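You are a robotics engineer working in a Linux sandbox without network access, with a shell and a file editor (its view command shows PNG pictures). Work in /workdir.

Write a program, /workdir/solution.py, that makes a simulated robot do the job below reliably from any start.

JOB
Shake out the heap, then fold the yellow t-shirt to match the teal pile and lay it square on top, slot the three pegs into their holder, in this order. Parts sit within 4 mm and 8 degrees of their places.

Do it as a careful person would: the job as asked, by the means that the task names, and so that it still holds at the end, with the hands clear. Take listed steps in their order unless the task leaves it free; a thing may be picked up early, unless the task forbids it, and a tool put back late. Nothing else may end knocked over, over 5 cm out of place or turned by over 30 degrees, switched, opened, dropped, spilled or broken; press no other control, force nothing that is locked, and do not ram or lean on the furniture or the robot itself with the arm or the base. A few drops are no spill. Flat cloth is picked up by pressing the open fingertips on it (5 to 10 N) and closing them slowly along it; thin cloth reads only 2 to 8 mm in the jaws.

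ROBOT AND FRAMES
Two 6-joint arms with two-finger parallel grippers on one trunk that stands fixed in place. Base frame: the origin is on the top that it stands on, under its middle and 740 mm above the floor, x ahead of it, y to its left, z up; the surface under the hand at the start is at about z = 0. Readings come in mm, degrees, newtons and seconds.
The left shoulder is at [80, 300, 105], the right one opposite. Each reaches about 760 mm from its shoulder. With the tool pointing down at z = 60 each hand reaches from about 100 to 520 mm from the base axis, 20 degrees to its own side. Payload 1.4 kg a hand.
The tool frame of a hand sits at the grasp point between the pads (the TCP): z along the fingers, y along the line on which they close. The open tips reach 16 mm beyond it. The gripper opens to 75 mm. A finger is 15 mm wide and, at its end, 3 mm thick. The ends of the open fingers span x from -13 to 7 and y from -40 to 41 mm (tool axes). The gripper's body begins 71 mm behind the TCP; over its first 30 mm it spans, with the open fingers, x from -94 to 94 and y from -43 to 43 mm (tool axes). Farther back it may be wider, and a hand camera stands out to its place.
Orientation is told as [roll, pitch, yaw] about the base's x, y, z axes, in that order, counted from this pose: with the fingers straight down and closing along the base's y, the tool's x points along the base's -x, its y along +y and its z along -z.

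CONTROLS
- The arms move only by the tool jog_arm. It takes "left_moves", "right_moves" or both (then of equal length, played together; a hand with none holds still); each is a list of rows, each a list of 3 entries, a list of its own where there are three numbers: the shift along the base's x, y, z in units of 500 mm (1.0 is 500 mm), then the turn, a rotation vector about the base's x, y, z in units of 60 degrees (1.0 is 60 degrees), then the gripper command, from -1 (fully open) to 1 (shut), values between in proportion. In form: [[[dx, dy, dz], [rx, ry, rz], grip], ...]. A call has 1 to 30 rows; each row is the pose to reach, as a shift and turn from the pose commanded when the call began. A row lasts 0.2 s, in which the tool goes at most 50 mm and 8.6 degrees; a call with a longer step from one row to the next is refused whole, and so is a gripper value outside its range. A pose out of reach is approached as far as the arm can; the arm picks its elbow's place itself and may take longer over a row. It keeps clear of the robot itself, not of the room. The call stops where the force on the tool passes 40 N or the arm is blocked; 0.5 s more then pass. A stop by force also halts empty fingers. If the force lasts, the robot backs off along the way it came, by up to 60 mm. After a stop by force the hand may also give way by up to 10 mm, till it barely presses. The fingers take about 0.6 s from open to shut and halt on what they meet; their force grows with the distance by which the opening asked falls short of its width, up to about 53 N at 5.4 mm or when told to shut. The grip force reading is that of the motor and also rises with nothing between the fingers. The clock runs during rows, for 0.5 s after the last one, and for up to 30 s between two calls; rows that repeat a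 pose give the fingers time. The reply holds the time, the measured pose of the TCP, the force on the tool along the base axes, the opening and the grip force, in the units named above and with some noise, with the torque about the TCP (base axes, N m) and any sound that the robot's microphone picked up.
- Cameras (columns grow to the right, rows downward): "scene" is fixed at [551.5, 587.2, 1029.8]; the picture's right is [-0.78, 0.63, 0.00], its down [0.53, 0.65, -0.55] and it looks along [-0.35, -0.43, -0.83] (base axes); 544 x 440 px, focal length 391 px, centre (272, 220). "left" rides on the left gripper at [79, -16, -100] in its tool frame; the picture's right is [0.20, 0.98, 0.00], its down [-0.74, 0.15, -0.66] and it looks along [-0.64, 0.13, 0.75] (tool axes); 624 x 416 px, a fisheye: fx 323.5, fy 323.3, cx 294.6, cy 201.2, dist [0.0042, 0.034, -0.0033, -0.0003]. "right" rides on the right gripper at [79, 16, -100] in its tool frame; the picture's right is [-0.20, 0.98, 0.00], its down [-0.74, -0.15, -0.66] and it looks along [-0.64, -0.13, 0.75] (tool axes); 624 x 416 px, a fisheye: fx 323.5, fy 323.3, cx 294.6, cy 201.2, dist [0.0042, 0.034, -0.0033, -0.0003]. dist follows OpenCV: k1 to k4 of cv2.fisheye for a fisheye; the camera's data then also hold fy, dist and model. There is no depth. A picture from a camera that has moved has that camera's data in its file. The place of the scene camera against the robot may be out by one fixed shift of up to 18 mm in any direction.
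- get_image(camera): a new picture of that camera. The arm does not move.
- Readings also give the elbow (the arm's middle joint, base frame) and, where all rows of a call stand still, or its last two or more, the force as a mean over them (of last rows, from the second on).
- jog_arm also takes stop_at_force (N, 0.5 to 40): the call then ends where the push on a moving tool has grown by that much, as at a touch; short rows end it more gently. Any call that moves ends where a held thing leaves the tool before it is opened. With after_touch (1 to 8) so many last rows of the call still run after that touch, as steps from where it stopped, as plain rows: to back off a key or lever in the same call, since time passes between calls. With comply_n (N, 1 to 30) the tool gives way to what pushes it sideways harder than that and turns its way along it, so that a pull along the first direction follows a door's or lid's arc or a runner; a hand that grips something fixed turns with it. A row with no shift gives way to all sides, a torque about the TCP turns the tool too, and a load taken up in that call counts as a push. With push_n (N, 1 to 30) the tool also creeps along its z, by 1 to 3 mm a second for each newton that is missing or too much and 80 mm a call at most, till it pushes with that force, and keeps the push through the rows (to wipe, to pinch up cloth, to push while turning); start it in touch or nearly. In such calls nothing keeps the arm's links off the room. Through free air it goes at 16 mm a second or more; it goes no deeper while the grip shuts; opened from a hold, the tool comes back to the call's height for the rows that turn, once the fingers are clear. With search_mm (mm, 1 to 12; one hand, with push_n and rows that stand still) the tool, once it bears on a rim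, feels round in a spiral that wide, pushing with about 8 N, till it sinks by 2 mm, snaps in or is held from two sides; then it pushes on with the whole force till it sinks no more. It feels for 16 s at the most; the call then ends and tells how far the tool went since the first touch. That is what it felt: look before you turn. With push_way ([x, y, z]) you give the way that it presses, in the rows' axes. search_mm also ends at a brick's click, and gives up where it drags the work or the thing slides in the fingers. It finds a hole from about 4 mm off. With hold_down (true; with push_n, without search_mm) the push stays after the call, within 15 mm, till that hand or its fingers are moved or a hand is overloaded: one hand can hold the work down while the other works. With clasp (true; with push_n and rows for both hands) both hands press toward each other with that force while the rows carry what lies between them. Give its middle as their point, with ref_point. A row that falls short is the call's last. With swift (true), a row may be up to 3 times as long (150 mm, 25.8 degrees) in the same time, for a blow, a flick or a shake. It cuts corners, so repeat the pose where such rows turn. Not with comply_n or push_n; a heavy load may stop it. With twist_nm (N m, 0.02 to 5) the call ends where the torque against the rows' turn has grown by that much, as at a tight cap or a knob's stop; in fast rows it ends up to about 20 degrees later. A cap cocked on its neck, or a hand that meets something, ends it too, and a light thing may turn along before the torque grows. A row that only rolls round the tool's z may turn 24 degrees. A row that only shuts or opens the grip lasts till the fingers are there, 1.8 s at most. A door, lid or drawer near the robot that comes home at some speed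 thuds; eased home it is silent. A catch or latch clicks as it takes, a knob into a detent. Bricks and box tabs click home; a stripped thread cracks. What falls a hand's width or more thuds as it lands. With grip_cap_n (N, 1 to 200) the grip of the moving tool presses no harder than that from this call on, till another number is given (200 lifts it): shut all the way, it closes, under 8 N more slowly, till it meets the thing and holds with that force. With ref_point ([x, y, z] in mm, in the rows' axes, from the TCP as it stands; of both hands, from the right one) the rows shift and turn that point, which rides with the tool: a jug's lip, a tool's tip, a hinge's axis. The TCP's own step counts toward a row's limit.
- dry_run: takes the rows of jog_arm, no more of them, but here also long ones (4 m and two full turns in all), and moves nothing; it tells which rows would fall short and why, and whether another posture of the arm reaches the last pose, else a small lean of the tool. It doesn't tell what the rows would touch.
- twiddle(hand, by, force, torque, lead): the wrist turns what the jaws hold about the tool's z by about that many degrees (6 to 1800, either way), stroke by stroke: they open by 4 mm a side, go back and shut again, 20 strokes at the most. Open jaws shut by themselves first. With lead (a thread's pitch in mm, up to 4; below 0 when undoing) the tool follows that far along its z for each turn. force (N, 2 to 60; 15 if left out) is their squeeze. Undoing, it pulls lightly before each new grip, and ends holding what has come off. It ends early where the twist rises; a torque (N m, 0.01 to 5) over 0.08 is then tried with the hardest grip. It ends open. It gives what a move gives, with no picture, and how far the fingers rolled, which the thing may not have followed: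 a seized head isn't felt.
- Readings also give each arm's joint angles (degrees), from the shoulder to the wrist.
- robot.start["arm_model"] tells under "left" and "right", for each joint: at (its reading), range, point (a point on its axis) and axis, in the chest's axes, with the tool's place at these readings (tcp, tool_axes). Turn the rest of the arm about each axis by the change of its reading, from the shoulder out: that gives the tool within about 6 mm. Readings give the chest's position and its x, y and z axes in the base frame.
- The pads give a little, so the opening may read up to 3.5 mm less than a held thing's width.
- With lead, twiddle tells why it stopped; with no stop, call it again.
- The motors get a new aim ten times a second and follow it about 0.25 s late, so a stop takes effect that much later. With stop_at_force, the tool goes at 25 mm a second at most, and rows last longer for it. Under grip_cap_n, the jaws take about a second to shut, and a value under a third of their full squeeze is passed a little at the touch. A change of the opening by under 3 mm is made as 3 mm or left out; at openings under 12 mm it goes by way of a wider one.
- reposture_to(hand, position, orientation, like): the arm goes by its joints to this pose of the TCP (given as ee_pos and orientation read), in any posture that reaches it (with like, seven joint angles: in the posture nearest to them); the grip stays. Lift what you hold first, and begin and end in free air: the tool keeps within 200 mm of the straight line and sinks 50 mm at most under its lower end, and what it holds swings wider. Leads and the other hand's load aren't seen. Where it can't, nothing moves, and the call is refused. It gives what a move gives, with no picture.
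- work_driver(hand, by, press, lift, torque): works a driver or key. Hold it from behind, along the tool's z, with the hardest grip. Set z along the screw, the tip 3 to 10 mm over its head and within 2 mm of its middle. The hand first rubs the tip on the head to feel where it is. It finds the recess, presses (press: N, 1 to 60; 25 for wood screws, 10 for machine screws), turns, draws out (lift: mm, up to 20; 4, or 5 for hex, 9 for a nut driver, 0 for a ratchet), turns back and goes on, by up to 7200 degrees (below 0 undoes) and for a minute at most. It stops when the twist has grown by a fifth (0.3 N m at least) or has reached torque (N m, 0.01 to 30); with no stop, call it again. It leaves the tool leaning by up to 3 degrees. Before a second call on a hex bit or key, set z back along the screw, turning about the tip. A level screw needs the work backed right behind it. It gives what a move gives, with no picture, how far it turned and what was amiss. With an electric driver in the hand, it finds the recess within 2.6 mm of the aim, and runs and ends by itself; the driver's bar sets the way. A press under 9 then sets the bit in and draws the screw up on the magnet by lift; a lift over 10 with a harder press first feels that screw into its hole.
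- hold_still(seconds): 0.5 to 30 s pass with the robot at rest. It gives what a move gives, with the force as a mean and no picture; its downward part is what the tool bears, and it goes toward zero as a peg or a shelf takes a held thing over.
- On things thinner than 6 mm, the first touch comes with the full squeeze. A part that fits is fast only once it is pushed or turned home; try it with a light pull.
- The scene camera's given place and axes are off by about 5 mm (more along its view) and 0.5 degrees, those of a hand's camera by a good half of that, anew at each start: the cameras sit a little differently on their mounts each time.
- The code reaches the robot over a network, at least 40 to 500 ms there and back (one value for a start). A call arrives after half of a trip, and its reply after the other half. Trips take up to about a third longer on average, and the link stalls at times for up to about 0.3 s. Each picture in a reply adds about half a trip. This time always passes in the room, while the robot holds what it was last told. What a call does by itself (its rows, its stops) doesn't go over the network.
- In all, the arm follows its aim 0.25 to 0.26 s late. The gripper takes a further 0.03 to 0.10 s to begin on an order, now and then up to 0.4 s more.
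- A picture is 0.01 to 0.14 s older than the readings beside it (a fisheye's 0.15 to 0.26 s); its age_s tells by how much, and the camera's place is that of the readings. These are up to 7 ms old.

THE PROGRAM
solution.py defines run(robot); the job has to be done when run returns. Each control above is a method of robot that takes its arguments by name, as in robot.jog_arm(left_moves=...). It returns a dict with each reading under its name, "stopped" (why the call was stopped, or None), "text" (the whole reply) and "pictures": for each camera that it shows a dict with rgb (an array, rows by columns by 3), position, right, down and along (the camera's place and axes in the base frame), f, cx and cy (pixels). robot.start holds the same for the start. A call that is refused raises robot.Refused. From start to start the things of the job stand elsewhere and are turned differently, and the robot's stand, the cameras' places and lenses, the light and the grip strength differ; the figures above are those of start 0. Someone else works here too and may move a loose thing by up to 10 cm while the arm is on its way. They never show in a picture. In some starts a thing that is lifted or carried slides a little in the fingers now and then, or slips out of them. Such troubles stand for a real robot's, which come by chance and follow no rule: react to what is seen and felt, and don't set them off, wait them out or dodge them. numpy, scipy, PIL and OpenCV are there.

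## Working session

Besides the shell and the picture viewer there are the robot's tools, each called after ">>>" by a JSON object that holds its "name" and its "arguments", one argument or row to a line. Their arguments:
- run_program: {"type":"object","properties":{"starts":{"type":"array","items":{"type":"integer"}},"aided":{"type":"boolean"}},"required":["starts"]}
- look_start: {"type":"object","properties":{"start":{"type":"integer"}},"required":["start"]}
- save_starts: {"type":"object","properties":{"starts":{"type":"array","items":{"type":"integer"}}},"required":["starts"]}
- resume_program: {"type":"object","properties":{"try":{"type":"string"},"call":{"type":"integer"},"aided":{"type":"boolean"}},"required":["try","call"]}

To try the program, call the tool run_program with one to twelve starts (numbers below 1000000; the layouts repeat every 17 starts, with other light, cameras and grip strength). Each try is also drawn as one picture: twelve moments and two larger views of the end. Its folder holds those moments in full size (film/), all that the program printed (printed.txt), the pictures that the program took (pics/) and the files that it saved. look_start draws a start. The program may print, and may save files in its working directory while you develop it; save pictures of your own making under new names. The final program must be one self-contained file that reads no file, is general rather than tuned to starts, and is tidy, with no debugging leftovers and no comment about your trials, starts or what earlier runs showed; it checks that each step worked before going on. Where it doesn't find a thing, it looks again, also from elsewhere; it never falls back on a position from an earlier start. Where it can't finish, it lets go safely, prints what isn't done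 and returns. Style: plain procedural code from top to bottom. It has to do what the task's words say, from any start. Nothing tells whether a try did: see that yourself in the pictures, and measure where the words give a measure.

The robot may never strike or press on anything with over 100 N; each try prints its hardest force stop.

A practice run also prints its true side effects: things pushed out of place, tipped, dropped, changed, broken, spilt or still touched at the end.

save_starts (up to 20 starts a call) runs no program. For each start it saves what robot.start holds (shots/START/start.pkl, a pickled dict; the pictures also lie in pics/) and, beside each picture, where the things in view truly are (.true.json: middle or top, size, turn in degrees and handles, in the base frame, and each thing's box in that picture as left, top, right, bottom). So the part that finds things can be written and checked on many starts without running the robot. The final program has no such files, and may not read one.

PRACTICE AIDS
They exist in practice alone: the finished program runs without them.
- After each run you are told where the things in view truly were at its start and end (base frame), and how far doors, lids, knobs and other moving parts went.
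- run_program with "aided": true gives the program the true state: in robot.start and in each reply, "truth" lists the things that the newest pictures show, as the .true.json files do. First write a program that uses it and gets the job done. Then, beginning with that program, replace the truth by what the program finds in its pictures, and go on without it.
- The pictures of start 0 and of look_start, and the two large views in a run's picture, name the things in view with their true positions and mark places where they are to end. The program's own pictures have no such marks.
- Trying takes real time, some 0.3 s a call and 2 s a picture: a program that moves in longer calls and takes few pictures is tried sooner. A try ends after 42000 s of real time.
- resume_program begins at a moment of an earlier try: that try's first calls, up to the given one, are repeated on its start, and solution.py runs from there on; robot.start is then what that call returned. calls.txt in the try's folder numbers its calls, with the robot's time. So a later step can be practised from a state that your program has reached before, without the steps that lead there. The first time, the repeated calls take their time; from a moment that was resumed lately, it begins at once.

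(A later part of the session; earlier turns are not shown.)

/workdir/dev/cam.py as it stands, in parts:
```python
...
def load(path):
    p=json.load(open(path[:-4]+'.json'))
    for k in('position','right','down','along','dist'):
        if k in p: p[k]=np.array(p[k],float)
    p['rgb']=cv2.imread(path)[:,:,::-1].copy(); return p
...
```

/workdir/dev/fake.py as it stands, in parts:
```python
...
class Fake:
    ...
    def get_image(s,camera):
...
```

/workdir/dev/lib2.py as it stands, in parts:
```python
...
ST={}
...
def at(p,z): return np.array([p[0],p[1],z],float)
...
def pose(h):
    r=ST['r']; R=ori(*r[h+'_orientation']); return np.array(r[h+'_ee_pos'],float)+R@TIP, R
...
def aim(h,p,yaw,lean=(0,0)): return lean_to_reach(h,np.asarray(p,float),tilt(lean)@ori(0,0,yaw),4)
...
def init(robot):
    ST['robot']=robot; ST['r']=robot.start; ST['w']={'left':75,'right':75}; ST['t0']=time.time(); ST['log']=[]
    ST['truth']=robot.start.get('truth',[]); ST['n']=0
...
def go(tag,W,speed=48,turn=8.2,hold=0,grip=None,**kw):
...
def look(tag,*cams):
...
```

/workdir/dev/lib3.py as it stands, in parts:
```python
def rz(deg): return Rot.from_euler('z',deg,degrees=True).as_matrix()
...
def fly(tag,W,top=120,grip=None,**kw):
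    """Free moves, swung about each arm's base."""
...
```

```bash
cd /workdir/runs/006_start1; ls; cat calls.txt | cut -c1-110 | head -140; cat ../../dev/sheet.py ../../dev/mont.py ../../dev/cam.py
```

```text
calls.txt
film
film.png
log.pkl
log.txt
pics
printed.txt
solution.py
v002_heap-over_left.jpg
v003_heap-over_right.jpg
v005_heap-down_left.jpg
v006_heap-down_right.jpg
v017_hang_scene.jpg
v019_tolay_scene.jpg
v021_first-held_left.jpg
v022_first-held_right.jpg
v025_first-off_left.jpg
v026_first-off_right.jpg
v028_it0_scene.jpg
v030_hem-over_left.jpg
v031_hem-over_right.jpg
v033_hem-down_left.jpg
v034_hem-down_right.jpg
v037_hang2_scene.jpg
v039_tolay_scene.jpg
v041_hem-held_left.jpg
v042_hem-held_right.jpg
v045_hem-off_left.jpg
v046_hem-off_right.jpg
v048_flat_scene.jpg
v050_collar_left.jpg
v052_side-over_left.jpg
v053_side-over_right.jpg
v055_side-down_left.jpg
v056_side-down_right.jpg
v059_side-held_left.jpg
v060_side-held_right.jpg
v063_side-off_left.jpg
v064_side-off_right.jpg
v066_side_scene.jpg
v068_side-over_right.jpg
v069_side-over_left.jpg
v071_side-down_right.jpg
v072_side-down_left.jpg
v075_side-held_left.jpg
v076_side-held_right.jpg
v079_side-off_left.jpg
v080_side-off_right.jpg
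v082_side_scene.jpg
v084_strip-view_left.jpg
v087_hemfold-over_left.jpg
v088_hemfold-over_right.jpg
v090_hemfold-down_left.jpg
v091_hemfold-down_right.jpg
v094_half-held_left.jpg
v095_half-held_right.jpg
v098_half-off_left.jpg
v099_half-off_right.jpg
v101_packet_scene.jpg
v103_packet-view_left.jpg
v106_packet-over_right.jpg
v108_packet-down_right.jpg
v111_carry_scene.jpg
v112_carry_right.jpg
v113_carry_left.jpg
v115_carry_scene.jpg
v116_carry_right.jpg
v118_put-held_right.jpg
v121_put-off_right.jpg
v123_end_scene.jpg
v125_end-view_right.jpg
1 2.6 s jog_arm
2 3.0 s get_image
3 3.5 s get_image
4 5.2 s jog_arm
5 5.6 s get_image
6 6.1 s get_image
7 8.1 s jog_arm
8 11.5 s jog_arm
9 12.7 s jog_arm
10 13.7 s jog_arm
11 14.9 s jog_arm
12 15.9 s jog_arm
13 17.1 s jog_arm
14 18.3 s jog_arm
15 19.4 s jog_arm
16 21.2 s jog_arm
17 21.6 s get_image
18 23.8 s jog_arm
19 24.1 s get_image
20 27.5 s jog_arm
21 27.9 s get_image
22 28.4 s get_image
23 29.8 s jog_arm
24 31.0 s jog_arm
25 31.4 s get_image
26 31.8 s get_image
27 33.9 s jog_arm
28 34.2 s get_image
29 37.2 s jog_arm
30 37.6 s get_image
31 38.0 s get_image
32 39.5 s jog_arm
33 39.9 s get_image
34 40.5 s get_image
35 42.5 s jog_arm
36 45.3 s jog_arm
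37 45.6 s get_image
38 48.0 s jog_arm
39 48.4 s get_image
40 52.1 s jog_arm
41 52.4 s get_image
42 52.9 s get_image
43 58.9 s jog_arm
44 60.1 s jog_arm
45 60.5 s get_image
46 61.0 s get_image
47 63.9 s jog_arm
48 64.2 s get_image
49 66.8 s jog_arm
50 67.1 s get_image
51 70.2 s jog_arm
52 70.5 s get_image
53 71.1 s get_image
54 72.5 s jog_arm
55 72.8 s get_image
56 73.3 s get_image
57 75.3 s jog_arm
58 78.3 s jog_arm
59 78.8 s get_image
60 79.3 s get_image
61 81.1 s jog_arm
62 82.5 s jog_arm
63 82.9 s get_image
64 83.4 s get_image
65 86.2 s jog_arm
66 86.6 s get_image
67 89.8 s jog_arm
68 90.2 s get_image
69 90.7 s get_image
70 92.1 s jog_arm
71 92.5 s get_image
72 93.0 s get_image
73 95.1 s jog_arm
74 97.1 s jog_arm
75 97.5 s get_image
76 98.1 s get_image
77 99.5 s jog_arm
78 100.7 s jog_arm
79 101.1 s get_image
80 101.7 s get_image
81 104.3 s jog_arm
82 104.7 s get_image
83 107.3 s jog_arm
84 107.7 s get_image
85 110.1 s jog_arm
86 113.1 s jog_arm
87 113.4 s get_image
88 113.9 s get_image
89 115.3 s jog_arm
90 115.8 s get_image
91 116.2 s get_image
92 118.3 s jog_arm
93 121.4 s jog_arm
94 121.7 s get_image
95 122.2 s get_image
96 128.2 s jog_arm
97 129.7 s jog_arm
98 130.1 s get_image
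99 130.6 s get_image
100 133.6 s jog_arm
101 133.9 s get_image
102 136.6 s jog_arm
103 137.0 s get_image
104 139.4 s jog_arm
105 141.9 s jog_arm
106 142.2 s get_image
107 143.7 s jog_arm
108 144.1 s get_image
109 146.1 s jog_arm
110 148.6 s jog_arm
111 148.9 s get_image
112 149.4 s get_image
113 150.0 s get_image
114 154.4 s jog_arm
115 154.7 s get_image
116 155.2 s get_image
117 158.0 s jog_arm
118 158.3 s get_image
119 159.7 s jog_arm
120 161.0 s jog_arm
121 161.3 s get_image
122 163.0 s jog_arm
123 163.4 s get_image
124 165.0 s jog_arm
125 165.3 s get_image
126 167.0 s jog_arm
import sys,glob,pickle,re
from cam import *
# sheet.py run starts tags [res]
run=sys.argv[1]; starts=sys.argv[2].split(','); tags=sys.argv[3].split(','); res=float(sys.argv[4]) if len(sys.argv)>4 else 2.2
yr=(-330,330) if len(sys.argv)<6 else eval(sys.argv[5])
rows=[]
for s in starts:
    L=pickle.load(open(f'/workdir/runs/{run}_start{s}/log.pkl','rb')); row=[]
    for tg in tags:
        name,k=(tg.split(':')+['0'])[:2]
        E=[e for e in L if e[0]==name and e[1]=='scene']
        if len(E)>int(k)>=-len(E):
            im=ortho(E[int(k)][3],5,(60,620),yr,res)
        else: im=np.zeros_like(ortho(L[0][3],5,(60,620),yr,res))
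        cv2.putText(im,f'{s} {tg}',(3,14),0,.5,(255,255,255),1,cv2.LINE_AA); row.append(im)
    rows.append(np.vstack(row))
per=6
out=[np.hstack(rows[i:i+per]+[np.zeros_like(rows[0])]*(max(0,i+per-len(rows)) if len(rows)>per else 0)) for i in range(0,len(rows),per)]
cv2.imwrite('/tmp/a.png',np.vstack(out)[:,:,::-1])
import sys,glob,os
from PIL import Image,ImageDraw
# usage: mont.py out cols scale file-or-glob...
out,cols,sc=sys.argv[1],int(sys.argv[2]),float(sys.argv[3])
F=[f for g in sys.argv[4:] for f in sorted(glob.glob(g))]
I=[Image.open(f).convert('RGB') for f in F]
w=int(max(i.width for i in I)*sc); h=int(max(i.height for i in I)*sc)
im=Image.new('RGB',(w*cols,h*((len(I)+cols-1)//cols)))
for k,(f,i) in enumerate(zip(F,I)):
    i=i.resize((int(i.width*sc),int(i.height*sc)),Image.LANCZOS)
    d=ImageDraw.Draw(i); t='/'.join(f.replace('/pics','').split('/')[-2:])[:-4]; d.rectangle((0,0,6*len(t)+4,11),fill=0); d.text((2,0),t,fill=(255,255,255))
    im.paste(i,((k%cols)*w,(k//cols)*h))
im.save(out); print(len(F),im.size)
import json, numpy as np, cv2
from scipy.spatial.transform import Rotation as Rot
def load(path):
    p=json.load(open(path[:-4]+'.json'))
    for k in('position','right','down','along','dist'):
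        if k in p: p[k]=np.array(p[k],float)
    p['rgb']=cv2.imread(path)[:,:,::-1].copy(); return p
def project(c,P):
    P=np.asarray(P,float); q=(P-c['position'])@np.array([c['right'],c['down'],c['along']]).T
    if 'dist' in c:
        r=np.hypot(q[...,0],q[...,1])+1e-9; th=np.arctan2(r,q[...,2]); k=c['dist']; t2=th*th
        s=th*(1+t2*(k[0]+t2*(k[1]+t2*(k[2]+t2*k[3]))))/r
    else: s=1/np.maximum(q[...,2],1)
    return np.stack([c['cx']+c['f']*q[...,0]*s,c['cy']+c.get('fy',c['f'])*q[...,1]*s],-1)
def rays(c,uv):
    uv=np.asarray(uv,float); x=(uv[...,0]-c['cx'])/c['f']; y=(uv[...,1]-c['cy'])/c.get('fy',c['f'])
    if 'dist' in c:
        d=np.hypot(x,y)+1e-9; th=d.copy(); k=c['dist']
        for _ in range(8):
            t2=th*th; th=d/(1+t2*(k[0]+t2*(k[1]+t2*(k[2]+t2*k[3]))))
        q=np.stack([x/d*np.sin(th),y/d*np.sin(th),np.cos(th)],-1)
    else: q=np.stack([x,y,np.ones_like(x)],-1)
    return q@np.array([c['right'],c['down'],c['along']])
def onplane(c,uv,z=0):
    d=rays(c,uv); return c['position']+d*((z-c['position'][2])/d[...,2])[...,None]
def ortho(c,z=0,x=(50,650),y=(-450,450),res=1.):
    X,Y=np.meshgrid(np.arange(x[1],x[0],-res),np.arange(y[1],y[0],-res),indexing='ij')
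    uv=project(c,np.stack([X,Y,np.full_like(X,z)],-1)).astype(np.float32)
    return cv2.remap(c['rgb'],uv[...,0],uv[...,1],cv2.INTER_CUBIC)
def corners(t,z):
    a=np.radians(t['yaw']); u=np.array([np.cos(a),np.sin(a),0])*t['size'][0]/2; v=np.array([-np.sin(a),np.cos(a),0])*t['size'][1]/2
    c=np.array([*t['centre'][:2],z]); return np.array([c+u+v,c+u-v,c-u-v,c-u+v])
def overlay(c,truth):
    im=c['rgb'].copy()
    for t in truth:
        if 'size' in t and t['centre'][2]>0:
            C=corners(t,t['foot_top_z'][1]); L=np.concatenate([np.linspace(C[i],C[(i+1)%4],10) for i in range(4)])
            cv2.polylines(im,[(project(c,L)*16).astype(np.int32)],True,(255,0,255),1,cv2.LINE_AA,4)
    return im
```

```bash
cd /workdir/runs/006_start1; python3 ../../dev/mont.py /tmp/m.png 4 0.8 v028* v037* v048* v066* v082* v084* v101* v103* v108* v111*scene* v115*scene* v123*
```

```text
12 (1996, 1056)
```

View /tmp/m.png

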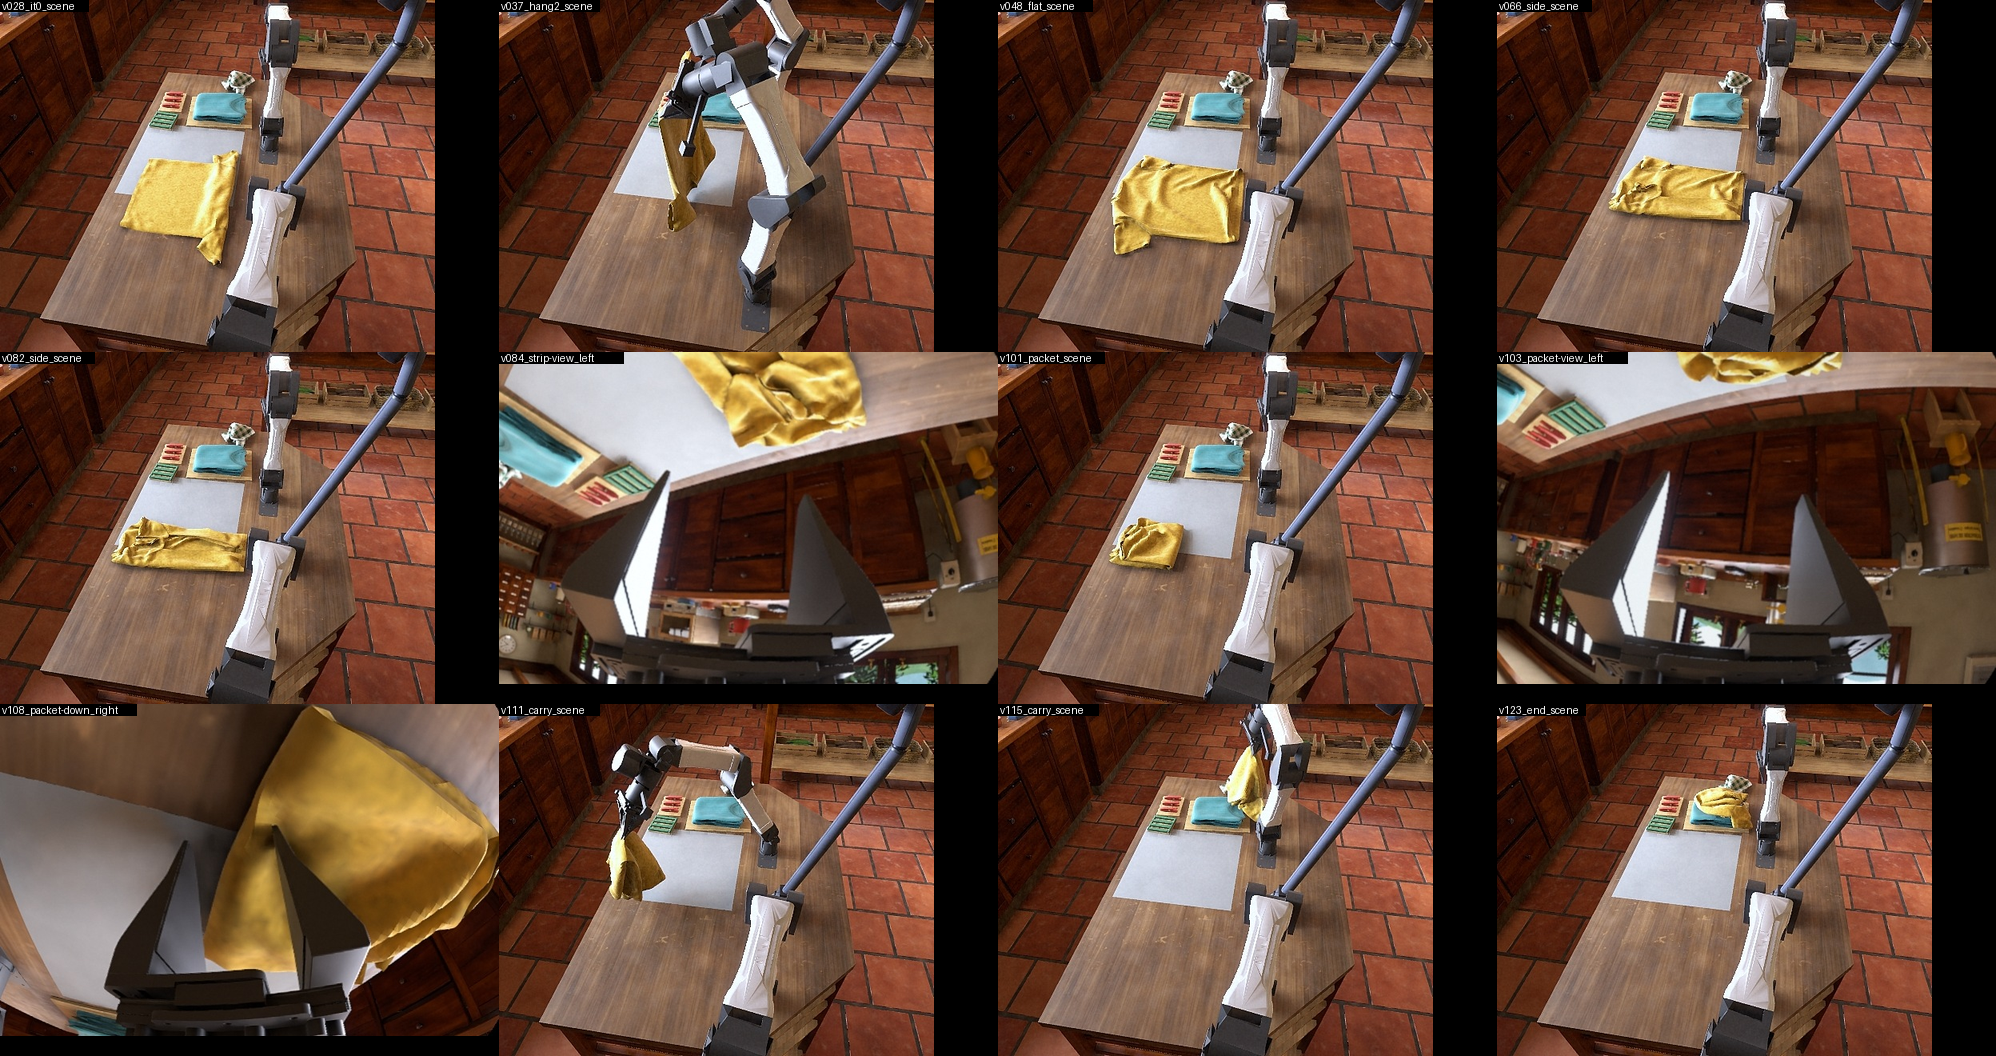

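```bash
cd /workdir; ls shots/1/pics; python3 - <<'E'
import json
t=json.load(open('shots/1/pics/'+[f for f in __import__('os').listdir('shots/1/pics') if 'scene' in f and 'true' in f][0]))
print(json.dumps(t)[:4000])
E
cat runs/006_start1/printed.txt | head -30; grep TRUTH runs/006_start1/log.txt | grep -E "flat|side |packet |end |it0" | cut -c1-900
```

```text
000_left.json
000_left.png
000_left.true.json
000_right.json
000_right.png
000_right.true.json
000_scene.json
000_scene.png
000_scene.true.json
{"time_s": 0.0, "things": [{"name": "yellow t-shirt", "centre": [347.0, 174.0, 33.0], "corners": [[319.0, 286.0, 6.0], [253.0, 192.0, 18.0], [421.0, 75.0, 5.0], [447.0, 125.0, 1.0]], "top_z": 115.0, "own_corners": [[412.0, 177.0, 2.0], [357.0, 179.0, 1.0], [319.0, 272.0, 1.0], [404.0, 96.0, 6.0]], "lies_open": 0.2, "neck": [265.0, 180.0, 2.0], "box": [166, 256, 244, 341]}, {"name": "peg holder", "centre": [500.0, -392.0, 8.0], "size": [100.0, 96.0, 16.0], "yaw": 86.0, "tilt": 0, "foot_top_z": [0.0, 16.0], "box": [186, 139, 223, 163]}, {"name": "red peg", "centre": [501.0, -587.0, 17.0], "size": [13.0, 76.0, 17.0], "yaw": 93.0, "tilt": 0, "foot_top_z": [8.0, 25.0], "box": [208, 115, 230, 121]}, {"name": "red peg", "centre": [498.0, -540.0, 17.0], "size": [13.0, 76.0, 17.0], "yaw": 93.0, "tilt": 0, "foot_top_z": [8.0, 25.0], "box": [205, 122, 227, 128]}, {"name": "red peg", "centre": [496.0, -493.0, 17.0], "size": [13.0, 76.0, 17.0], "yaw": 93.0, "tilt": 0, "foot_top_z": [8.0, 25.0], "box": [203, 129, 225, 136]}, {"name": "folded teal t-shirt", "centre": [275.0, -494.0, 39.0], "size": [189.0, 229.0, 21.0], "yaw": 96.0, "tilt": 0, "foot_top_z": [29.0, 50.0], "box": [243, 116, 310, 151]}, {"name": "folded teal t-shirt", "centre": [274.0, -501.0, 18.0], "size": [189.0, 229.0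, 21.0], "yaw": 93.0, "tilt": 0, "foot_top_z": [6.0, 30.0], "box": [241, 129, 307, 156]}, {"name": "laundry board", "centre": [278.0, -497.0, 4.0], "size": [220.0, 270.0, 8.0], "yaw": 95.0, "tilt": 0, "foot_top_z": [0.0, 8.0], "box": [233, 121, 315, 162]}, {"name": "checked napkin", "centre": [223.0, -722.0, 25.0], "corners": [[222.0, -648.0, 3.0], [148.0, -725.0, 39.0], [192.0, -816.0, 8.0], [313.0, -754.0, 2.0]], "top_z": 78.0, "own_corners": [[254.0, -725.0, 1.0], [195.0, -649.0, 5.0], [148.0, -725.0, 39.0], [313.0, -754.0, 2.0]], "lies_open": 0.2, "box": [277, 90, 319, 119]}, {"name": "clothes peg board", "centre": [498.0, -540.0, 4.0], "size": [150.0, 100.0, 8.0], "yaw": 93.0, "tilt": 0, "foot_top_z": [0.0, 8.0], "box": [198, 115, 234, 141]}]}
  TRUTH it0 {'centre': [287.0, -3.0, 7.0], 'corners': [[492.0, 154.0, 7.0], [172.0, 239.0, 9.0], [173.0, -233.0, 8.0], [490.0, -155.0, 2.0]], 'top_z': 28.0, 'own_corners': [[490.0, -155.0, 2.0], [492.0, 154.0, 7.0], [187.0, 236.0, 1.0], [192.0, -238.0, 1.0]], 'lies_open': 0.78, 'neck': [252.0, -2.0, 2.0]}
  TRUTH flat {'centre': [359.0, 14.0, 6.0], 'corners': [[469.0, 242.0, 9.0], [126.0, 150.0, 5.0], [145.0, -150.0, 12.0], [507.0, -166.0, 11.0]], 'top_z': 33.0, 'own_corners': [[151.0, -144.0, 20.0], [131.0, 148.0, 13.0], [469.0, 242.0, 9.0], [500.0, -112.0, 18.0]], 'lies_open': 0.9, 'neck': [546.0, 27.0, 8.0]}
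  TRUTH side {'centre': [358.0, -13.0, 8.0], 'corners': [[123.0, 79.0, 15.0], [137.0, -143.0, 7.0], [502.0, -163.0, 11.0], [541.0, 93.0, 10.0]], 'top_z': 42.0, 'own_corners': [[140.0, -135.0, 15.0], [138.0, 11.0, 9.0], [478.0, 2.0, 42.0], [495.0, -109.0, 18.0]], 'lies_open': 0.66, 'neck': [543.0, 28.0, 4.0]}
  TRUTH side {'centre': [356.0, 4.0, 9.0], 'corners': [[541.0, 95.0, 9.0], [122.0, 76.0, 13.0], [126.0, -88.0, 9.0], [504.0, -89.0, 12.0]], 'top_z': 42.0, 'own_corners': [[135.0, -21.0, 10.0], [137.0, 4.0, 11.0], [475.0, 21.0, 35.0], [495.0, -6.0, 7.0]], 'lies_open': 0.51, 'neck': [543.0, 30.0, 4.0]}
  TRUTH packet {'centre': [434.0, 8.0, 14.0], 'corners': [[542.0, 94.0, 9.0], [336.0, 98.0, 18.0], [344.0, -91.0, 16.0], [509.0, -89.0, 2.0]], 'top_z': 51.0, 'own_corners': [[523.0, 0.0, 19.0], [511.0, 34.0, 43.0], [479.0, 19.0, 28.0], [492.0, -7.0, 6.0]], 'lies_open': 0.28, 'neck': [543.0, 26.0, 5.0]}
  TRUTH end {'centre': [249.0, -505.0, 71.0], 'corners': [[309.0, -427.0, 60.0], [124.0, -428.0, 11.0], [168.0, -606.0, 33.0], [373.0, -540.0, 77.0]], 'top_z': 120.0, 'own_corners': [[198.0, -555.0, 61.0], [240.0, -522.0, 51.0], [125.0, -443.0, 9.0], [175.0, -605.0, 22.0]], 'lies_open': 0.26, 'neck': [217.0, -529.0, 51.0]}
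```

View /workdir/runs/006_start1/film.png

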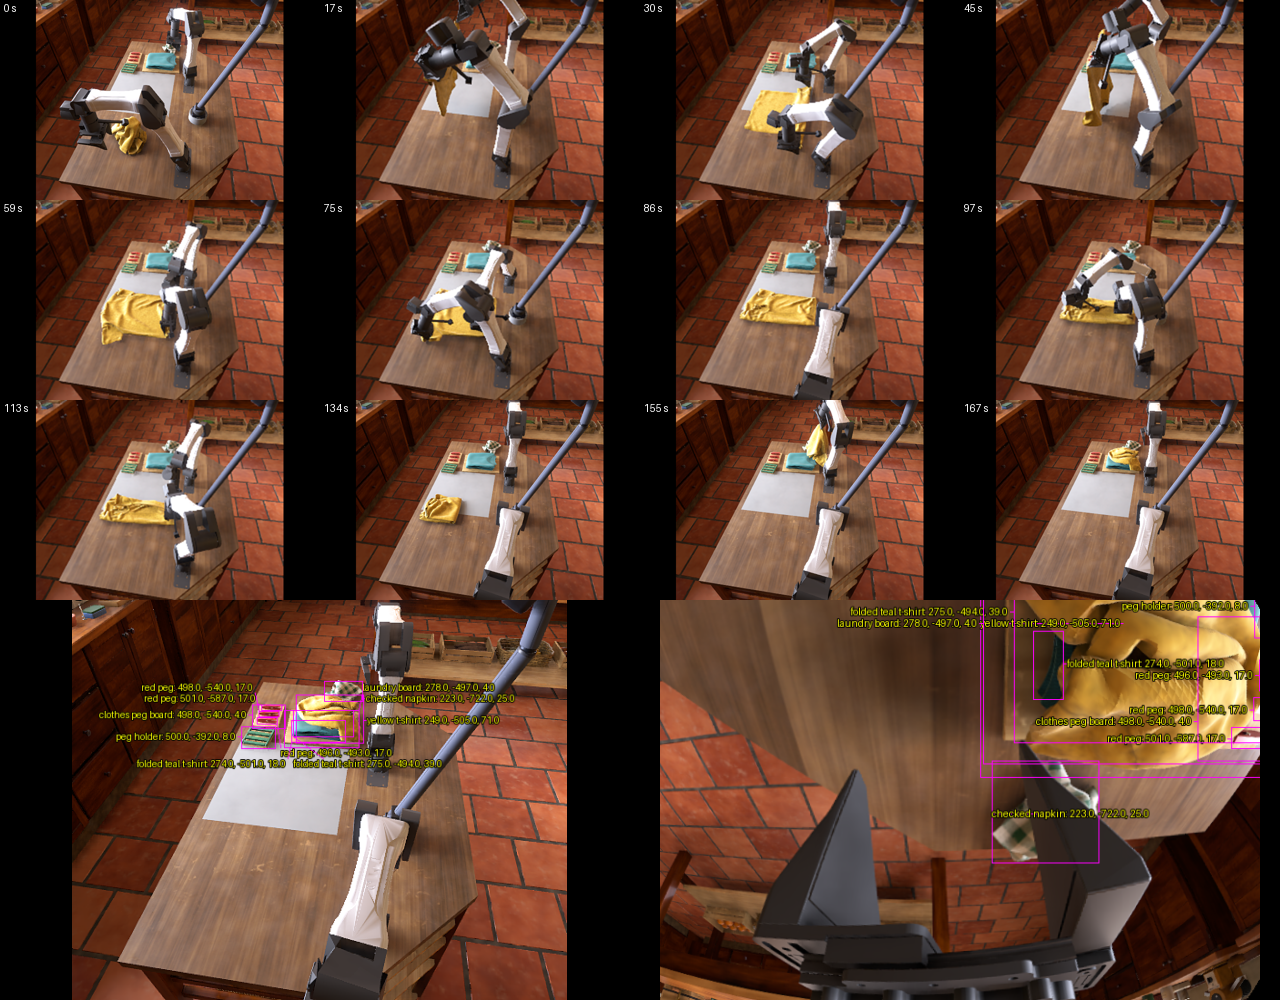

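```bash
cd /workdir/dev; cat > e6.py <<'E'
def run(robot):
    init(robot); print('wall',round(time.time()%10000))
    r=robot.get_image(camera='scene'); T=r['truth']; ST['r']=r
    def show(tag):
        r=robot.get_image(camera='scene')
        print(tag,[(t['name'][-7:],t['centre'],t['yaw']) for t in r['truth'] if 'teal' in t['name'] or 'laundry' in t['name']])
    b=[t for t in T if 'laundry' in t['name']][0]; c=np.array(b['centre'][:2]); u=(rz(b['yaw'])@[1,0,0])[:2]
    h='right'; first=b['centre'][1]>-498 and b['centre'][1]<-496
    p=c+u*(110+25); R=aim(h,at(p,3),b['yaw']-90,-u*15)
    z=4 if first else 40
    fly('over',{h:(at(p,70),R)},top=130,grip=0)
    go('down',{h:(at(p,z),R)},speed=30); show('before')
    r=go('push',{h:(at(p-u*55,z),R)},speed=10,stop_at_force=22); print(z,r['stopped'],r['right_wrist_force'],pose(h)[0].round(),p.round())
    show('after'); look('after','right'); print('wall',round(time.time()%10000))
E
python3 - <<'E'
s=open('lib3.py').read()
open('../solution.py','w').write(open('lib2.py').read()+s+open('e6.py').read())
E
```

```text
(no output)
```

>>> {"name": "resume_program", "arguments": {
  "try": "006_start1",
  "call": 1,
  "aided": true
}}

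```text
start 1: the program crashed; ended at 3 s after 1 calls; force stops 0; side effects: none; picture: runs/007_start1/film.png
truly, at the start (base frame, mm): yellow t-shirt middle [347.0, 174.0, 33.0], its own corners (two of the hem, then the upper outer ends) [[412.0, 177.0, 2.0], [357.0, 179.0, 1.0], [319.0, 272.0, 1.0], [404.0, 96.0, 6.0]], the middle of its top edge [265.0, 180.0, 2.0], 20% lying open; peg holder middle [500.0, -392.0, 8.0], turned 86.0 degrees; red peg middle [501.0, -587.0, 17.0], turned 93.0 degrees; red peg middle [498.0, -540.0, 17.0], turned 93.0 degrees; red peg middle [496.0, -493.0, 17.0], turned 93.0 degrees; folded teal t-shirt middle [275.0, -494.0, 39.0], turned 96.0 degrees; folded teal t-shirt middle [274.0, -501.0, 18.0], turned 93.0 degrees; laundry board middle [278.0, -497.0, 4.0], turned 95.0 degrees; checked napkin middle [223.0, -722.0, 25.0], its own corners [[254.0, -725.0, 1.0], [195.0, -649.0, 5.0], [148.0, -725.0, 39.0], [313.0, -754.0, 2.0]], 20% lying open; clothes peg board middle [498.0, -540.0, 4.0], turned 93.0 degrees
truly, at the end (base frame, mm): yellow t-shirt middle [347.0, 174.0, 33.0], its own corners (two of the hem, then the upper outer ends) [[412.0, 177.0, 2.0], [357.0, 179.0, 1.0], [319.0, 272.0, 1.0], [404.0, 96.0, 6.0]], the middle of its top edge [265.0, 180.0, 2.0], 20% lying open; red peg middle [501.0, -587.0, 17.0], turned 93.0 degrees; red peg middle [498.0, -540.0, 17.0], turned 93.0 degrees
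wall 4592
Traceback (most recent call last):
  File "solution.py", line 256, in run
    b=[t for t in T if 'laundry' in t['name']][0]; c=np.array(b['centre'][:2]); u=(rz(b['yaw'])@[1,0,0])[:2]
      ~~~~~~~~~~~~~~~~~~~~~~~~~~~~~~~~~~~~~~~~^^^
IndexError: list index out of range
```

>>> {"name": "resume_program", "arguments": {
  "try": "006_start2",
  "call": 1,
  "aided": true
}}

```text
start 2: the program crashed; ended at 3 s after 1 calls; force stops 0; side effects: none; picture: runs/008_start2/film.png
truly, at the start (base frame, mm): yellow t-shirt middle [357.0, 186.0, 33.0], its own corners (two of the hem, then the upper outer ends) [[292.0, 183.0, 2.0], [347.0, 181.0, 1.0], [385.0, 88.0, 1.0], [300.0, 264.0, 6.0]], the middle of its top edge [439.0, 180.0, 2.0], 20% lying open; peg holder middle [494.0, -391.0, 8.0], turned 91.0 degrees; red peg middle [490.0, -585.0, 17.0], turned 87.0 degrees; red peg middle [493.0, -538.0, 17.0], turned 87.0 degrees; red peg middle [495.0, -491.0, 17.0], turned 87.0 degrees; folded teal t-shirt middle [284.0, -519.0, 39.0], turned 90.0 degrees; folded teal t-shirt middle [285.0, -522.0, 18.0], turned 88.0 degrees; laundry board middle [287.0, -522.0, 4.0], turned 89.0 degrees; checked napkin middle [223.0, -722.0, 25.0], its own corners [[254.0, -725.0, 1.0], [195.0, -649.0, 5.0], [148.0, -725.0, 39.0], [313.0, -754.0, 2.0]], 20% lying open; clothes peg board middle [493.0, -538.0, 4.0], turned 87.0 degrees
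truly, at the end (base frame, mm): yellow t-shirt middle [357.0, 186.0, 33.0], its own corners (two of the hem, then the upper outer ends) [[292.0, 183.0, 2.0], [347.0, 181.0, 1.0], [385.0, 88.0, 1.0], [300.0, 264.0, 6.0]], the middle of its top edge [439.0, 180.0, 2.0], 20% lying open; peg holder middle [494.0, -391.0, 8.0], turned 91.0 degrees; red peg middle [490.0, -585.0, 17.0], turned 87.0 degrees; red peg middle [493.0, -538.0, 17.0], turned 87.0 degrees; red peg middle [495.0, -491.0, 17.0], turned 87.0 degrees
wall 4667
Traceback (most recent call last):
  File "solution.py", line 256, in run
    b=[t for t in T if 'laundry' in t['name']][0]; c=np.array(b['centre'][:2]); u=(rz(b['yaw'])@[1,0,0])[:2]
      ~~~~~~~~~~~~~~~~~~~~~~~~~~~~~~~~~~~~~~~~^^^
IndexError: list index out of range
```

```bash
cd /workdir/dev; cat lib2.py lib3.py e6.py > ../solution.py
```

```text
(no output)
```

>>> {"name": "run_program", "arguments": {
  "starts": [1,2],
  "aided": true
}}

```text
start 1: the program crashed; ended at 0 s after 1 calls; force stops 0; side effects: none; picture: runs/009_start1/film.png
truly, at the start (base frame, mm): yellow t-shirt middle [347.0, 174.0, 33.0], its own corners (two of the hem, then the upper outer ends) [[412.0, 177.0, 2.0], [357.0, 179.0, 1.0], [319.0, 272.0, 1.0], [404.0, 96.0, 6.0]], the middle of its top edge [265.0, 180.0, 2.0], 20% lying open; peg holder middle [500.0, -392.0, 8.0], turned 86.0 degrees; red peg middle [501.0, -587.0, 17.0], turned 93.0 degrees; red peg middle [498.0, -540.0, 17.0], turned 93.0 degrees; red peg middle [496.0, -493.0, 17.0], turned 93.0 degrees; folded teal t-shirt middle [275.0, -494.0, 39.0], turned 96.0 degrees; folded teal t-shirt middle [274.0, -501.0, 18.0], turned 93.0 degrees; laundry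 board middle [278.0, -497.0, 4.0], turned 95.0 degrees; checked napkin middle [223.0, -722.0, 25.0], its own corners [[254.0, -725.0, 1.0], [195.0, -649.0, 5.0], [148.0, -725.0, 39.0], [313.0, -754.0, 2.0]], 20% lying open; clothes peg board middle [498.0, -540.0, 4.0], turned 93.0 degrees
truly, at the end (base frame, mm): yellow t-shirt middle [347.0, 174.0, 33.0], its own corners (two of the hem, then the upper outer ends) [[412.0, 177.0, 2.0], [357.0, 179.0, 1.0], [319.0, 272.0, 1.0], [404.0, 96.0, 6.0]], the middle of its top edge [265.0, 180.0, 2.0], 20% lying open; peg holder middle [500.0, -392.0, 8.0], turned 86.0 degrees; red peg middle [501.0, -587.0, 17.0], turned 93.0 degrees; red peg middle [498.0, -540.0, 17.0], turned 93.0 degrees; red peg middle [496.0, -493.0, 17.0], turned 93.0 degrees; folded teal t-shirt middle [275.0, -494.0, 39.0], turned 96.0 degrees; folded teal t-shirt middle [274.0, -501.0, 18.0], turned 93.0 degrees; laundry board middle [278.0, -497.0, 4.0], turned 95.0 degrees; checked napkin middle [223.0, -722.0, 25.0], its own corners [[254.0, -725.0, 1.0], [195.0, -649.0, 5.0], [148.0, -725.0, 39.0], [313.0, -754.0, 2.0]], 20% lying open; clothes peg board middle [498.0, -540.0, 4.0], turned 93.0 degrees
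wall 4736
Traceback (most recent call last):
  File "solution.py", line 260, in run
    fly('over',{h:(at(p,70),R)},top=130,grip=0)
    ~~~^^^^^^^^^^^^^^^^^^^^^^^^^^^^^^^^^^^^^^^^
  File "solution.py", line 160, in fly
    p,Rp=pose(h); q=np.array(q,float)
         ~~~~^^^
  File "solution.py", line 17, in pose
    r=ST['r']; R=ori(*r[h+'_orientation']); return np.array(r[h+'_ee_pos'],float)+R@TIP, R
                      ~^^^^^^^^^^^^^^^^^^
KeyError: 'right_orientation'

start 2: the program crashed; ended at 0 s after 1 calls; force stops 0; side effects: none; picture: runs/009_start2/film.png
truly, at the start (base frame, mm): yellow t-shirt middle [357.0, 186.0, 33.0], its own corners (two of the hem, then the upper outer ends) [[292.0, 183.0, 2.0], [347.0, 181.0, 1.0], [385.0, 88.0, 1.0], [300.0, 264.0, 6.0]], the middle of its top edge [439.0, 180.0, 2.0], 20% lying open; peg holder middle [494.0, -391.0, 8.0], turned 91.0 degrees; red peg middle [490.0, -585.0, 17.0], turned 87.0 degrees; red peg middle [493.0, -538.0, 17.0], turned 87.0 degrees; red peg middle [495.0, -491.0, 17.0], turned 87.0 degrees; folded teal t-shirt middle [284.0, -519.0, 39.0], turned 90.0 degrees; folded teal t-shirt middle [285.0, -522.0, 18.0], turned 88.0 degrees; laundry board middle [287.0, -522.0, 4.0], turned 89.0 degrees; checked napkin middle [223.0, -722.0, 25.0], its own corners [[254.0, -725.0, 1.0], [195.0, -649.0, 5.0], [148.0, -725.0, 39.0], [313.0, -754.0, 2.0]], 20% lying open; clothes peg board middle [493.0, -538.0, 4.0], turned 87.0 degrees
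truly, at the end (base frame, mm): yellow t-shirt middle [357.0, 186.0, 33.0], its own corners (two of the hem, then the upper outer ends) [[292.0, 183.0, 2.0], [347.0, 181.0, 1.0], [385.0, 88.0, 1.0], [300.0, 264.0, 6.0]], the middle of its top edge [439.0, 180.0, 2.0], 20% lying open; peg holder middle [494.0, -391.0, 8.0], turned 91.0 degrees; red peg middle [490.0, -585.0, 17.0], turned 87.0 degrees; red peg middle [493.0, -538.0, 17.0], turned 87.0 degrees; red peg middle [495.0, -491.0, 17.0], turned 87.0 degrees; folded teal t-shirt middle [284.0, -519.0, 39.0], turned 90.0 degrees; folded teal t-shirt middle [285.0, -522.0, 18.0], turned 88.0 degrees; laundry board middle [287.0, -522.0, 4.0], turned 89.0 degrees; checked napkin middle [223.0, -722.0, 25.0], its own corners [[254.0, -725.0, 1.0], [195.0, -649.0, 5.0], [148.0, -725.0, 39.0], [313.0, -754.0, 2.0]], 20% lying open; clothes peg board middle [493.0, -538.0, 4.0], turned 87.0 degrees
wall 4738
Traceback (most recent call last):
  File "solution.py", line 260, in run
    fly('over',{h:(at(p,70),R)},top=130,grip=0)
    ~~~^^^^^^^^^^^^^^^^^^^^^^^^^^^^^^^^^^^^^^^^
  File "solution.py", line 160, in fly
    p,Rp=pose(h); q=np.array(q,float)
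         ~~~~^^^
  File "solution.py", line 17, in pose
    r=ST['r']; R=ori(*r[h+'_orientation']); return np.array(r[h+'_ee_pos'],float)+R@TIP, R
                      ~^^^^^^^^^^^^^^^^^^
KeyError: 'right_orientation'
```

```bash
cd /workdir/dev; sed -i "s/; ST\['r'\]=r$//" e6.py; sed -n 3p e6.py; cat lib2.py lib3.py e6.py > ../solution.py; cat fake.py
```

```text
    r=robot.get_image(camera='scene'); T=r['truth']
import pickle, json, numpy as np, sys, os
from scipy.spatial.transform import Rotation as Rot
import lib2 as lib1
class Refused(Exception): pass
class Fake:
    Refused=Refused
    def __init__(s,i):
        s.start=pickle.load(open(f'/workdir/shots/{i}/start.pkl','rb'))
        s.start['truth']=json.load(open(f'/workdir/shots/{i}/pics/000_scene.true.json'))['things']
        s.far=i not in(1,4,8,12,13,15,16); s.r=dict(s.start); s.r['text']=''; s.bad=[]
    def jog_arm(s,swift=False,**kw):
        r=dict(s.r); n=0
        for h in('left','right'):
            v=kw.get(h+'_moves')
            if not v: continue
            assert 1<=len(v)<=30; n=len(v)
            p0=np.array(r[h+'_ee_pos']); R0=lib1.ori(*r[h+'_orientation']); pl,Rl=p0,R0
            for d,w,g in v:
                p=p0+np.array(d)*500; R=Rot.from_rotvec(np.array(w)*60,degrees=True).as_matrix()@R0
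                k=3 if swift else 1
                assert np.linalg.norm(p-pl)<=50*k and np.degrees(Rot.from_matrix(R@Rl.T).magnitude())<=8.6*k,(h,p,pl)
                if not lib1.reachable(h,p+R@lib1.TIP,R,0): s.bad.append((r['time_s'],h,p.round().tolist()))
                pl,Rl=p,R
            r[h+'_ee_pos']=p.round(2).tolist(); r[h+'_orientation']=Rot.from_matrix(R@lib1.R0.T).as_euler('xyz',degrees=True).round(2).tolist()
            r[h+'_grip_width']=max(5,(1-g)*37.5)
        r['time_s']=round(r['time_s']+n*.2+.7,1); s.r=r
        return r
    def get_image(s,camera):
        r=dict(s.r)
        if r['time_s']>10:
            r['truth']=[dict(t) for t in r['truth']]
            t=[t for t in r['truth'] if 'yellow' in t['name']][0]
            far=s.far==(r['time_s']>26)
            t['own_corners']=[[555,150,2],[555,-150,2],[225,235,2],[225,-235,2]] if far else [[140,150,2],[140,-150,2],[470,235,2],[470,-235,2]]
            t['neck']=[165,0,2] if far else [540,0,2]
        return r
    def hold_still(s,seconds): return s.r
    def dry_run(s,**kw): return s.r
if __name__=='__main__':
    import warnings; warnings.simplefilter('ignore')
    os.makedirs('/tmp/fk',exist_ok=True); os.chdir('/tmp/fk')
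    ns={}; exec(open('/workdir/solution.py').read(),ns)
    for i in sys.argv[1:]:
        open('log.txt','w'); f=Fake(int(i)); ns['run'](f); print('END',i,f.r['time_s'],len(f.bad),list({b[0]:b for b in f.bad}.values())[:4],flush=True); os.system('grep -E "UNREACH|NO |STOP" log.txt|head -3')
```

>>> {"name": "run_program", "arguments": {
  "starts": [1,2],
  "aided": true
}}

```text
start 1: the program ran to its end; ended at 8 s after 7 calls; force stops 0; side effects: tee board is still touched; picture: runs/010_start1/film.png
truly, at the start (base frame, mm): yellow t-shirt middle [347.0, 174.0, 33.0], its own corners (two of the hem, then the upper outer ends) [[412.0, 177.0, 2.0], [357.0, 179.0, 1.0], [319.0, 272.0, 1.0], [404.0, 96.0, 6.0]], the middle of its top edge [265.0, 180.0, 2.0], 20% lying open; peg holder middle [500.0, -392.0, 8.0], turned 86.0 degrees; red peg middle [501.0, -587.0, 17.0], turned 93.0 degrees; red peg middle [498.0, -540.0, 17.0], turned 93.0 degrees; red peg middle [496.0, -493.0, 17.0], turned 93.0 degrees; folded teal t-shirt middle [275.0, -494.0, 39.0], turned 96.0 degrees; folded teal t-shirt middle [274.0, -501.0, 18.0], turned 93.0 degrees; laundry board middle [278.0, -497.0, 4.0], turned 95.0 degrees; checked napkin middle [223.0, -722.0, 25.0], its own corners [[254.0, -725.0, 1.0], [195.0, -649.0, 5.0], [148.0, -725.0, 39.0], [313.0, -754.0, 2.0]], 20% lying open; clothes peg board middle [498.0, -540.0, 4.0], turned 93.0 degrees
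truly, at the end (base frame, mm): yellow t-shirt middle [347.0, 174.0, 33.0], its own corners (two of the hem, then the upper outer ends) [[412.0, 177.0, 2.0], [357.0, 179.0, 1.0], [319.0, 272.0, 1.0], [404.0, 96.0, 6.0]], the middle of its top edge [265.0, 180.0, 2.0], 20% lying open; peg holder middle [500.0, -392.0, 8.0], turned 86.0 degrees; red peg middle [501.0, -587.0, 17.0], turned 93.0 degrees; red peg middle [498.0, -540.0, 17.0], turned 93.0 degrees; red peg middle [496.0, -493.0, 17.0], turned 93.0 degrees; folded teal t-shirt middle [277.0, -520.0, 39.0], turned 97.0 degrees; folded teal t-shirt middle [277.0, -527.0, 18.0], turned 94.0 degrees; laundry board middle [281.0, -524.0, 4.0], turned 95.0 degrees; clothes peg board middle [498.0, -540.0, 4.0], turned 93.0 degrees; checked napkin middle [223.0, -722.0, 25.0], its own corners [[254.0, -725.0, 1.0], [195.0, -649.0, 5.0], [148.0, -725.0, 39.0], [313.0, -754.0, 2.0]], 20% lying open
wall 4801
before [('t-shirt', [275.0, -494.0, 39.0], 96.0), ('y board', [278.0, -497.0, 4.0], 95.0), ('t-shirt', [274.0, -501.0, 18.0], 93.0)]
4 None [-4.4, 3.0, 0.4] [ 269. -412.    3.] [ 266. -363.]
after [('t-shirt', [277.0, -520.0, 39.0], 97.0), ('t-shirt', [277.0, -527.0, 18.0], 94.0), ('y board', [281.0, -524.0, 4.0], 95.0)]
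wall 4828

start 2: the program ran to its end; ended at 7 s after 7 calls; force stops 0; side effects: tee pile is still touched; picture: runs/010_start2/film.png
truly, at the start (base frame, mm): yellow t-shirt middle [357.0, 186.0, 33.0], its own corners (two of the hem, then the upper outer ends) [[292.0, 183.0, 2.0], [347.0, 181.0, 1.0], [385.0, 88.0, 1.0], [300.0, 264.0, 6.0]], the middle of its top edge [439.0, 180.0, 2.0], 20% lying open; peg holder middle [494.0, -391.0, 8.0], turned 91.0 degrees; red peg middle [490.0, -585.0, 17.0], turned 87.0 degrees; red peg middle [493.0, -538.0, 17.0], turned 87.0 degrees; red peg middle [495.0, -491.0, 17.0], turned 87.0 degrees; folded teal t-shirt middle [284.0, -519.0, 39.0], turned 90.0 degrees; folded teal t-shirt middle [285.0, -522.0, 18.0], turned 88.0 degrees; laundry board middle [287.0, -522.0, 4.0], turned 89.0 degrees; checked napkin middle [223.0, -722.0, 25.0], its own corners [[254.0, -725.0, 1.0], [195.0, -649.0, 5.0], [148.0, -725.0, 39.0], [313.0, -754.0, 2.0]], 20% lying open; clothes peg board middle [493.0, -538.0, 4.0], turned 87.0 degrees
truly, at the end (base frame, mm): yellow t-shirt middle [357.0, 186.0, 33.0], its own corners (two of the hem, then the upper outer ends) [[292.0, 183.0, 2.0], [347.0, 181.0, 1.0], [385.0, 88.0, 1.0], [300.0, 264.0, 6.0]], the middle of its top edge [439.0, 180.0, 2.0], 20% lying open; peg holder middle [494.0, -391.0, 8.0], turned 91.0 degrees; red peg middle [490.0, -585.0, 17.0], turned 87.0 degrees; red peg middle [493.0, -538.0, 17.0], turned 87.0 degrees; red peg middle [495.0, -491.0, 17.0], turned 87.0 degrees; folded teal t-shirt middle [285.0, -531.0, 39.0], turned 92.0 degrees; folded teal t-shirt middle [285.0, -522.0, 18.0], turned 88.0 degrees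; laundry board middle [287.0, -522.0, 4.0], turned 89.0 degrees; clothes peg board middle [493.0, -538.0, 4.0], turned 87.0 degrees; checked napkin middle [223.0, -722.0, 25.0], its own corners [[254.0, -725.0, 1.0], [195.0, -649.0, 5.0], [148.0, -725.0, 39.0], [313.0, -754.0, 2.0]], 20% lying open
wall 4800
before [('t-shirt', [284.0, -519.0, 39.0], 90.0), ('t-shirt', [285.0, -522.0, 18.0], 88.0), ('y board', [287.0, -522.0, 4.0], 89.0)]
40 None [-1.6, 1.3, 0.6] [ 286. -441.   41.] [ 289. -387.]
after [('t-shirt', [285.0, -531.0, 39.0], 92.0), ('t-shirt', [285.0, -522.0, 18.0], 88.0), ('y board', [287.0, -522.0, 4.0], 89.0)]
wall 4823
```

```bash
cd /workdir/runs; ls 006_start5 006_start6 006_start8| grep -v "^$" | tr '\n' ' '; python3 ../dev/mont.py /tmp/m.png 3 1.0 006_start1/v050* 006_start1/v052* 006_start1/v053* 006_start1/v025* 006_start1/v055* 006_start1/v064*  006_start1/v087* 006_start1/v030* 006_start1/v080*
```

```text
006_start5: calls.txt film film.png log.pkl log.txt pics printed.txt solution.py v002_heap-over_left.jpg v003_heap-over_right.jpg v005_heap-down_left.jpg v006_heap-down_right.jpg v017_hang_scene.jpg v019_tolay_scene.jpg v021_first-held_left.jpg v022_first-held_right.jpg v025_first-off_left.jpg v026_first-off_right.jpg v028_it0_scene.jpg v030_heap-over_left.jpg v031_heap-over_right.jpg v033_heap-down_left.jpg v034_heap-down_right.jpg v044_hang_scene.jpg v046_tolay_scene.jpg v048_first-held_left.jpg v049_first-held_right.jpg v052_first-off_left.jpg v053_first-off_right.jpg v055_it1_scene.jpg v057_heap-over_left.jpg v058_heap-over_right.jpg v060_heap-down_left.jpg v061_heap-down_right.jpg v071_hang_scene.jpg v073_tolay_scene.jpg v075_first-held_left.jpg v076_first-held_right.jpg v079_first-off_left.jpg v080_first-off_right.jpg v082_it2_scene.jpg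 006_start6: calls.txt film film.png log.pkl log.txt pics printed.txt solution.py v002_heap-over_left.jpg v003_heap-over_right.jpg v005_heap-down_left.jpg v006_heap-down_right.jpg v018_hang_scene.jpg v020_tolay_scene.jpg v022_first-held_left.jpg v023_first-held_right.jpg v026_first-off_left.jpg v027_first-off_right.jpg v029_it0_scene.jpg v031_heap-over_left.jpg v032_heap-over_right.jpg v034_heap-down_left.jpg v035_heap-down_right.jpg v045_hang_scene.jpg v047_tolay_scene.jpg v049_first-held_left.jpg v050_first-held_right.jpg v053_first-off_left.jpg v054_first-off_right.jpg v056_it1_scene.jpg v058_heap-over_left.jpg v059_heap-over_right.jpg v061_heap-down_left.jpg v062_heap-down_right.jpg v072_hang_scene.jpg v074_tolay_scene.jpg v076_first-held_left.jpg v077_first-held_right.jpg v080_first-off_left.jpg v081_first-off_right.jpg v083_it2_scene.jpg 006_start8: calls.txt film film.png log.pkl log.txt pics printed.txt solution.py v002_heap-over_left.jpg v003_heap-over_right.jpg v005_heap-down_left.jpg v006_heap-down_right.jpg v017_hang_scene.jpg v019_tolay_scene.jpg v021_first-held_left.jpg v022_first-held_right.jpg v025_first-off_left.jpg v026_first-off_right.jpg v028_it0_scene.jpg v030_heap-over_left.jpg v031_heap-over_right.jpg v033_heap-down_left.jpg v034_heap-down_right.jpg v044_hang_scene.jpg v046_tolay_scene.jpg v048_first-held_left.jpg v049_first-held_right.jpg v052_first-off_left.jpg v053_first-off_right.jpg v055_it1_scene.jpg v057_heap-over_left.jpg v058_heap-over_right.jpg v060_heap-down_left.jpg v061_heap-down_right.jpg v071_hang_scene.jpg v073_tolay_scene.jpg v075_first-held_left.jpg v076_first-held_right.jpg v079_first-off_left.jpg v080_first-off_right.jpg v082_it2_scene.jpg 9 (1872, 1248)
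```

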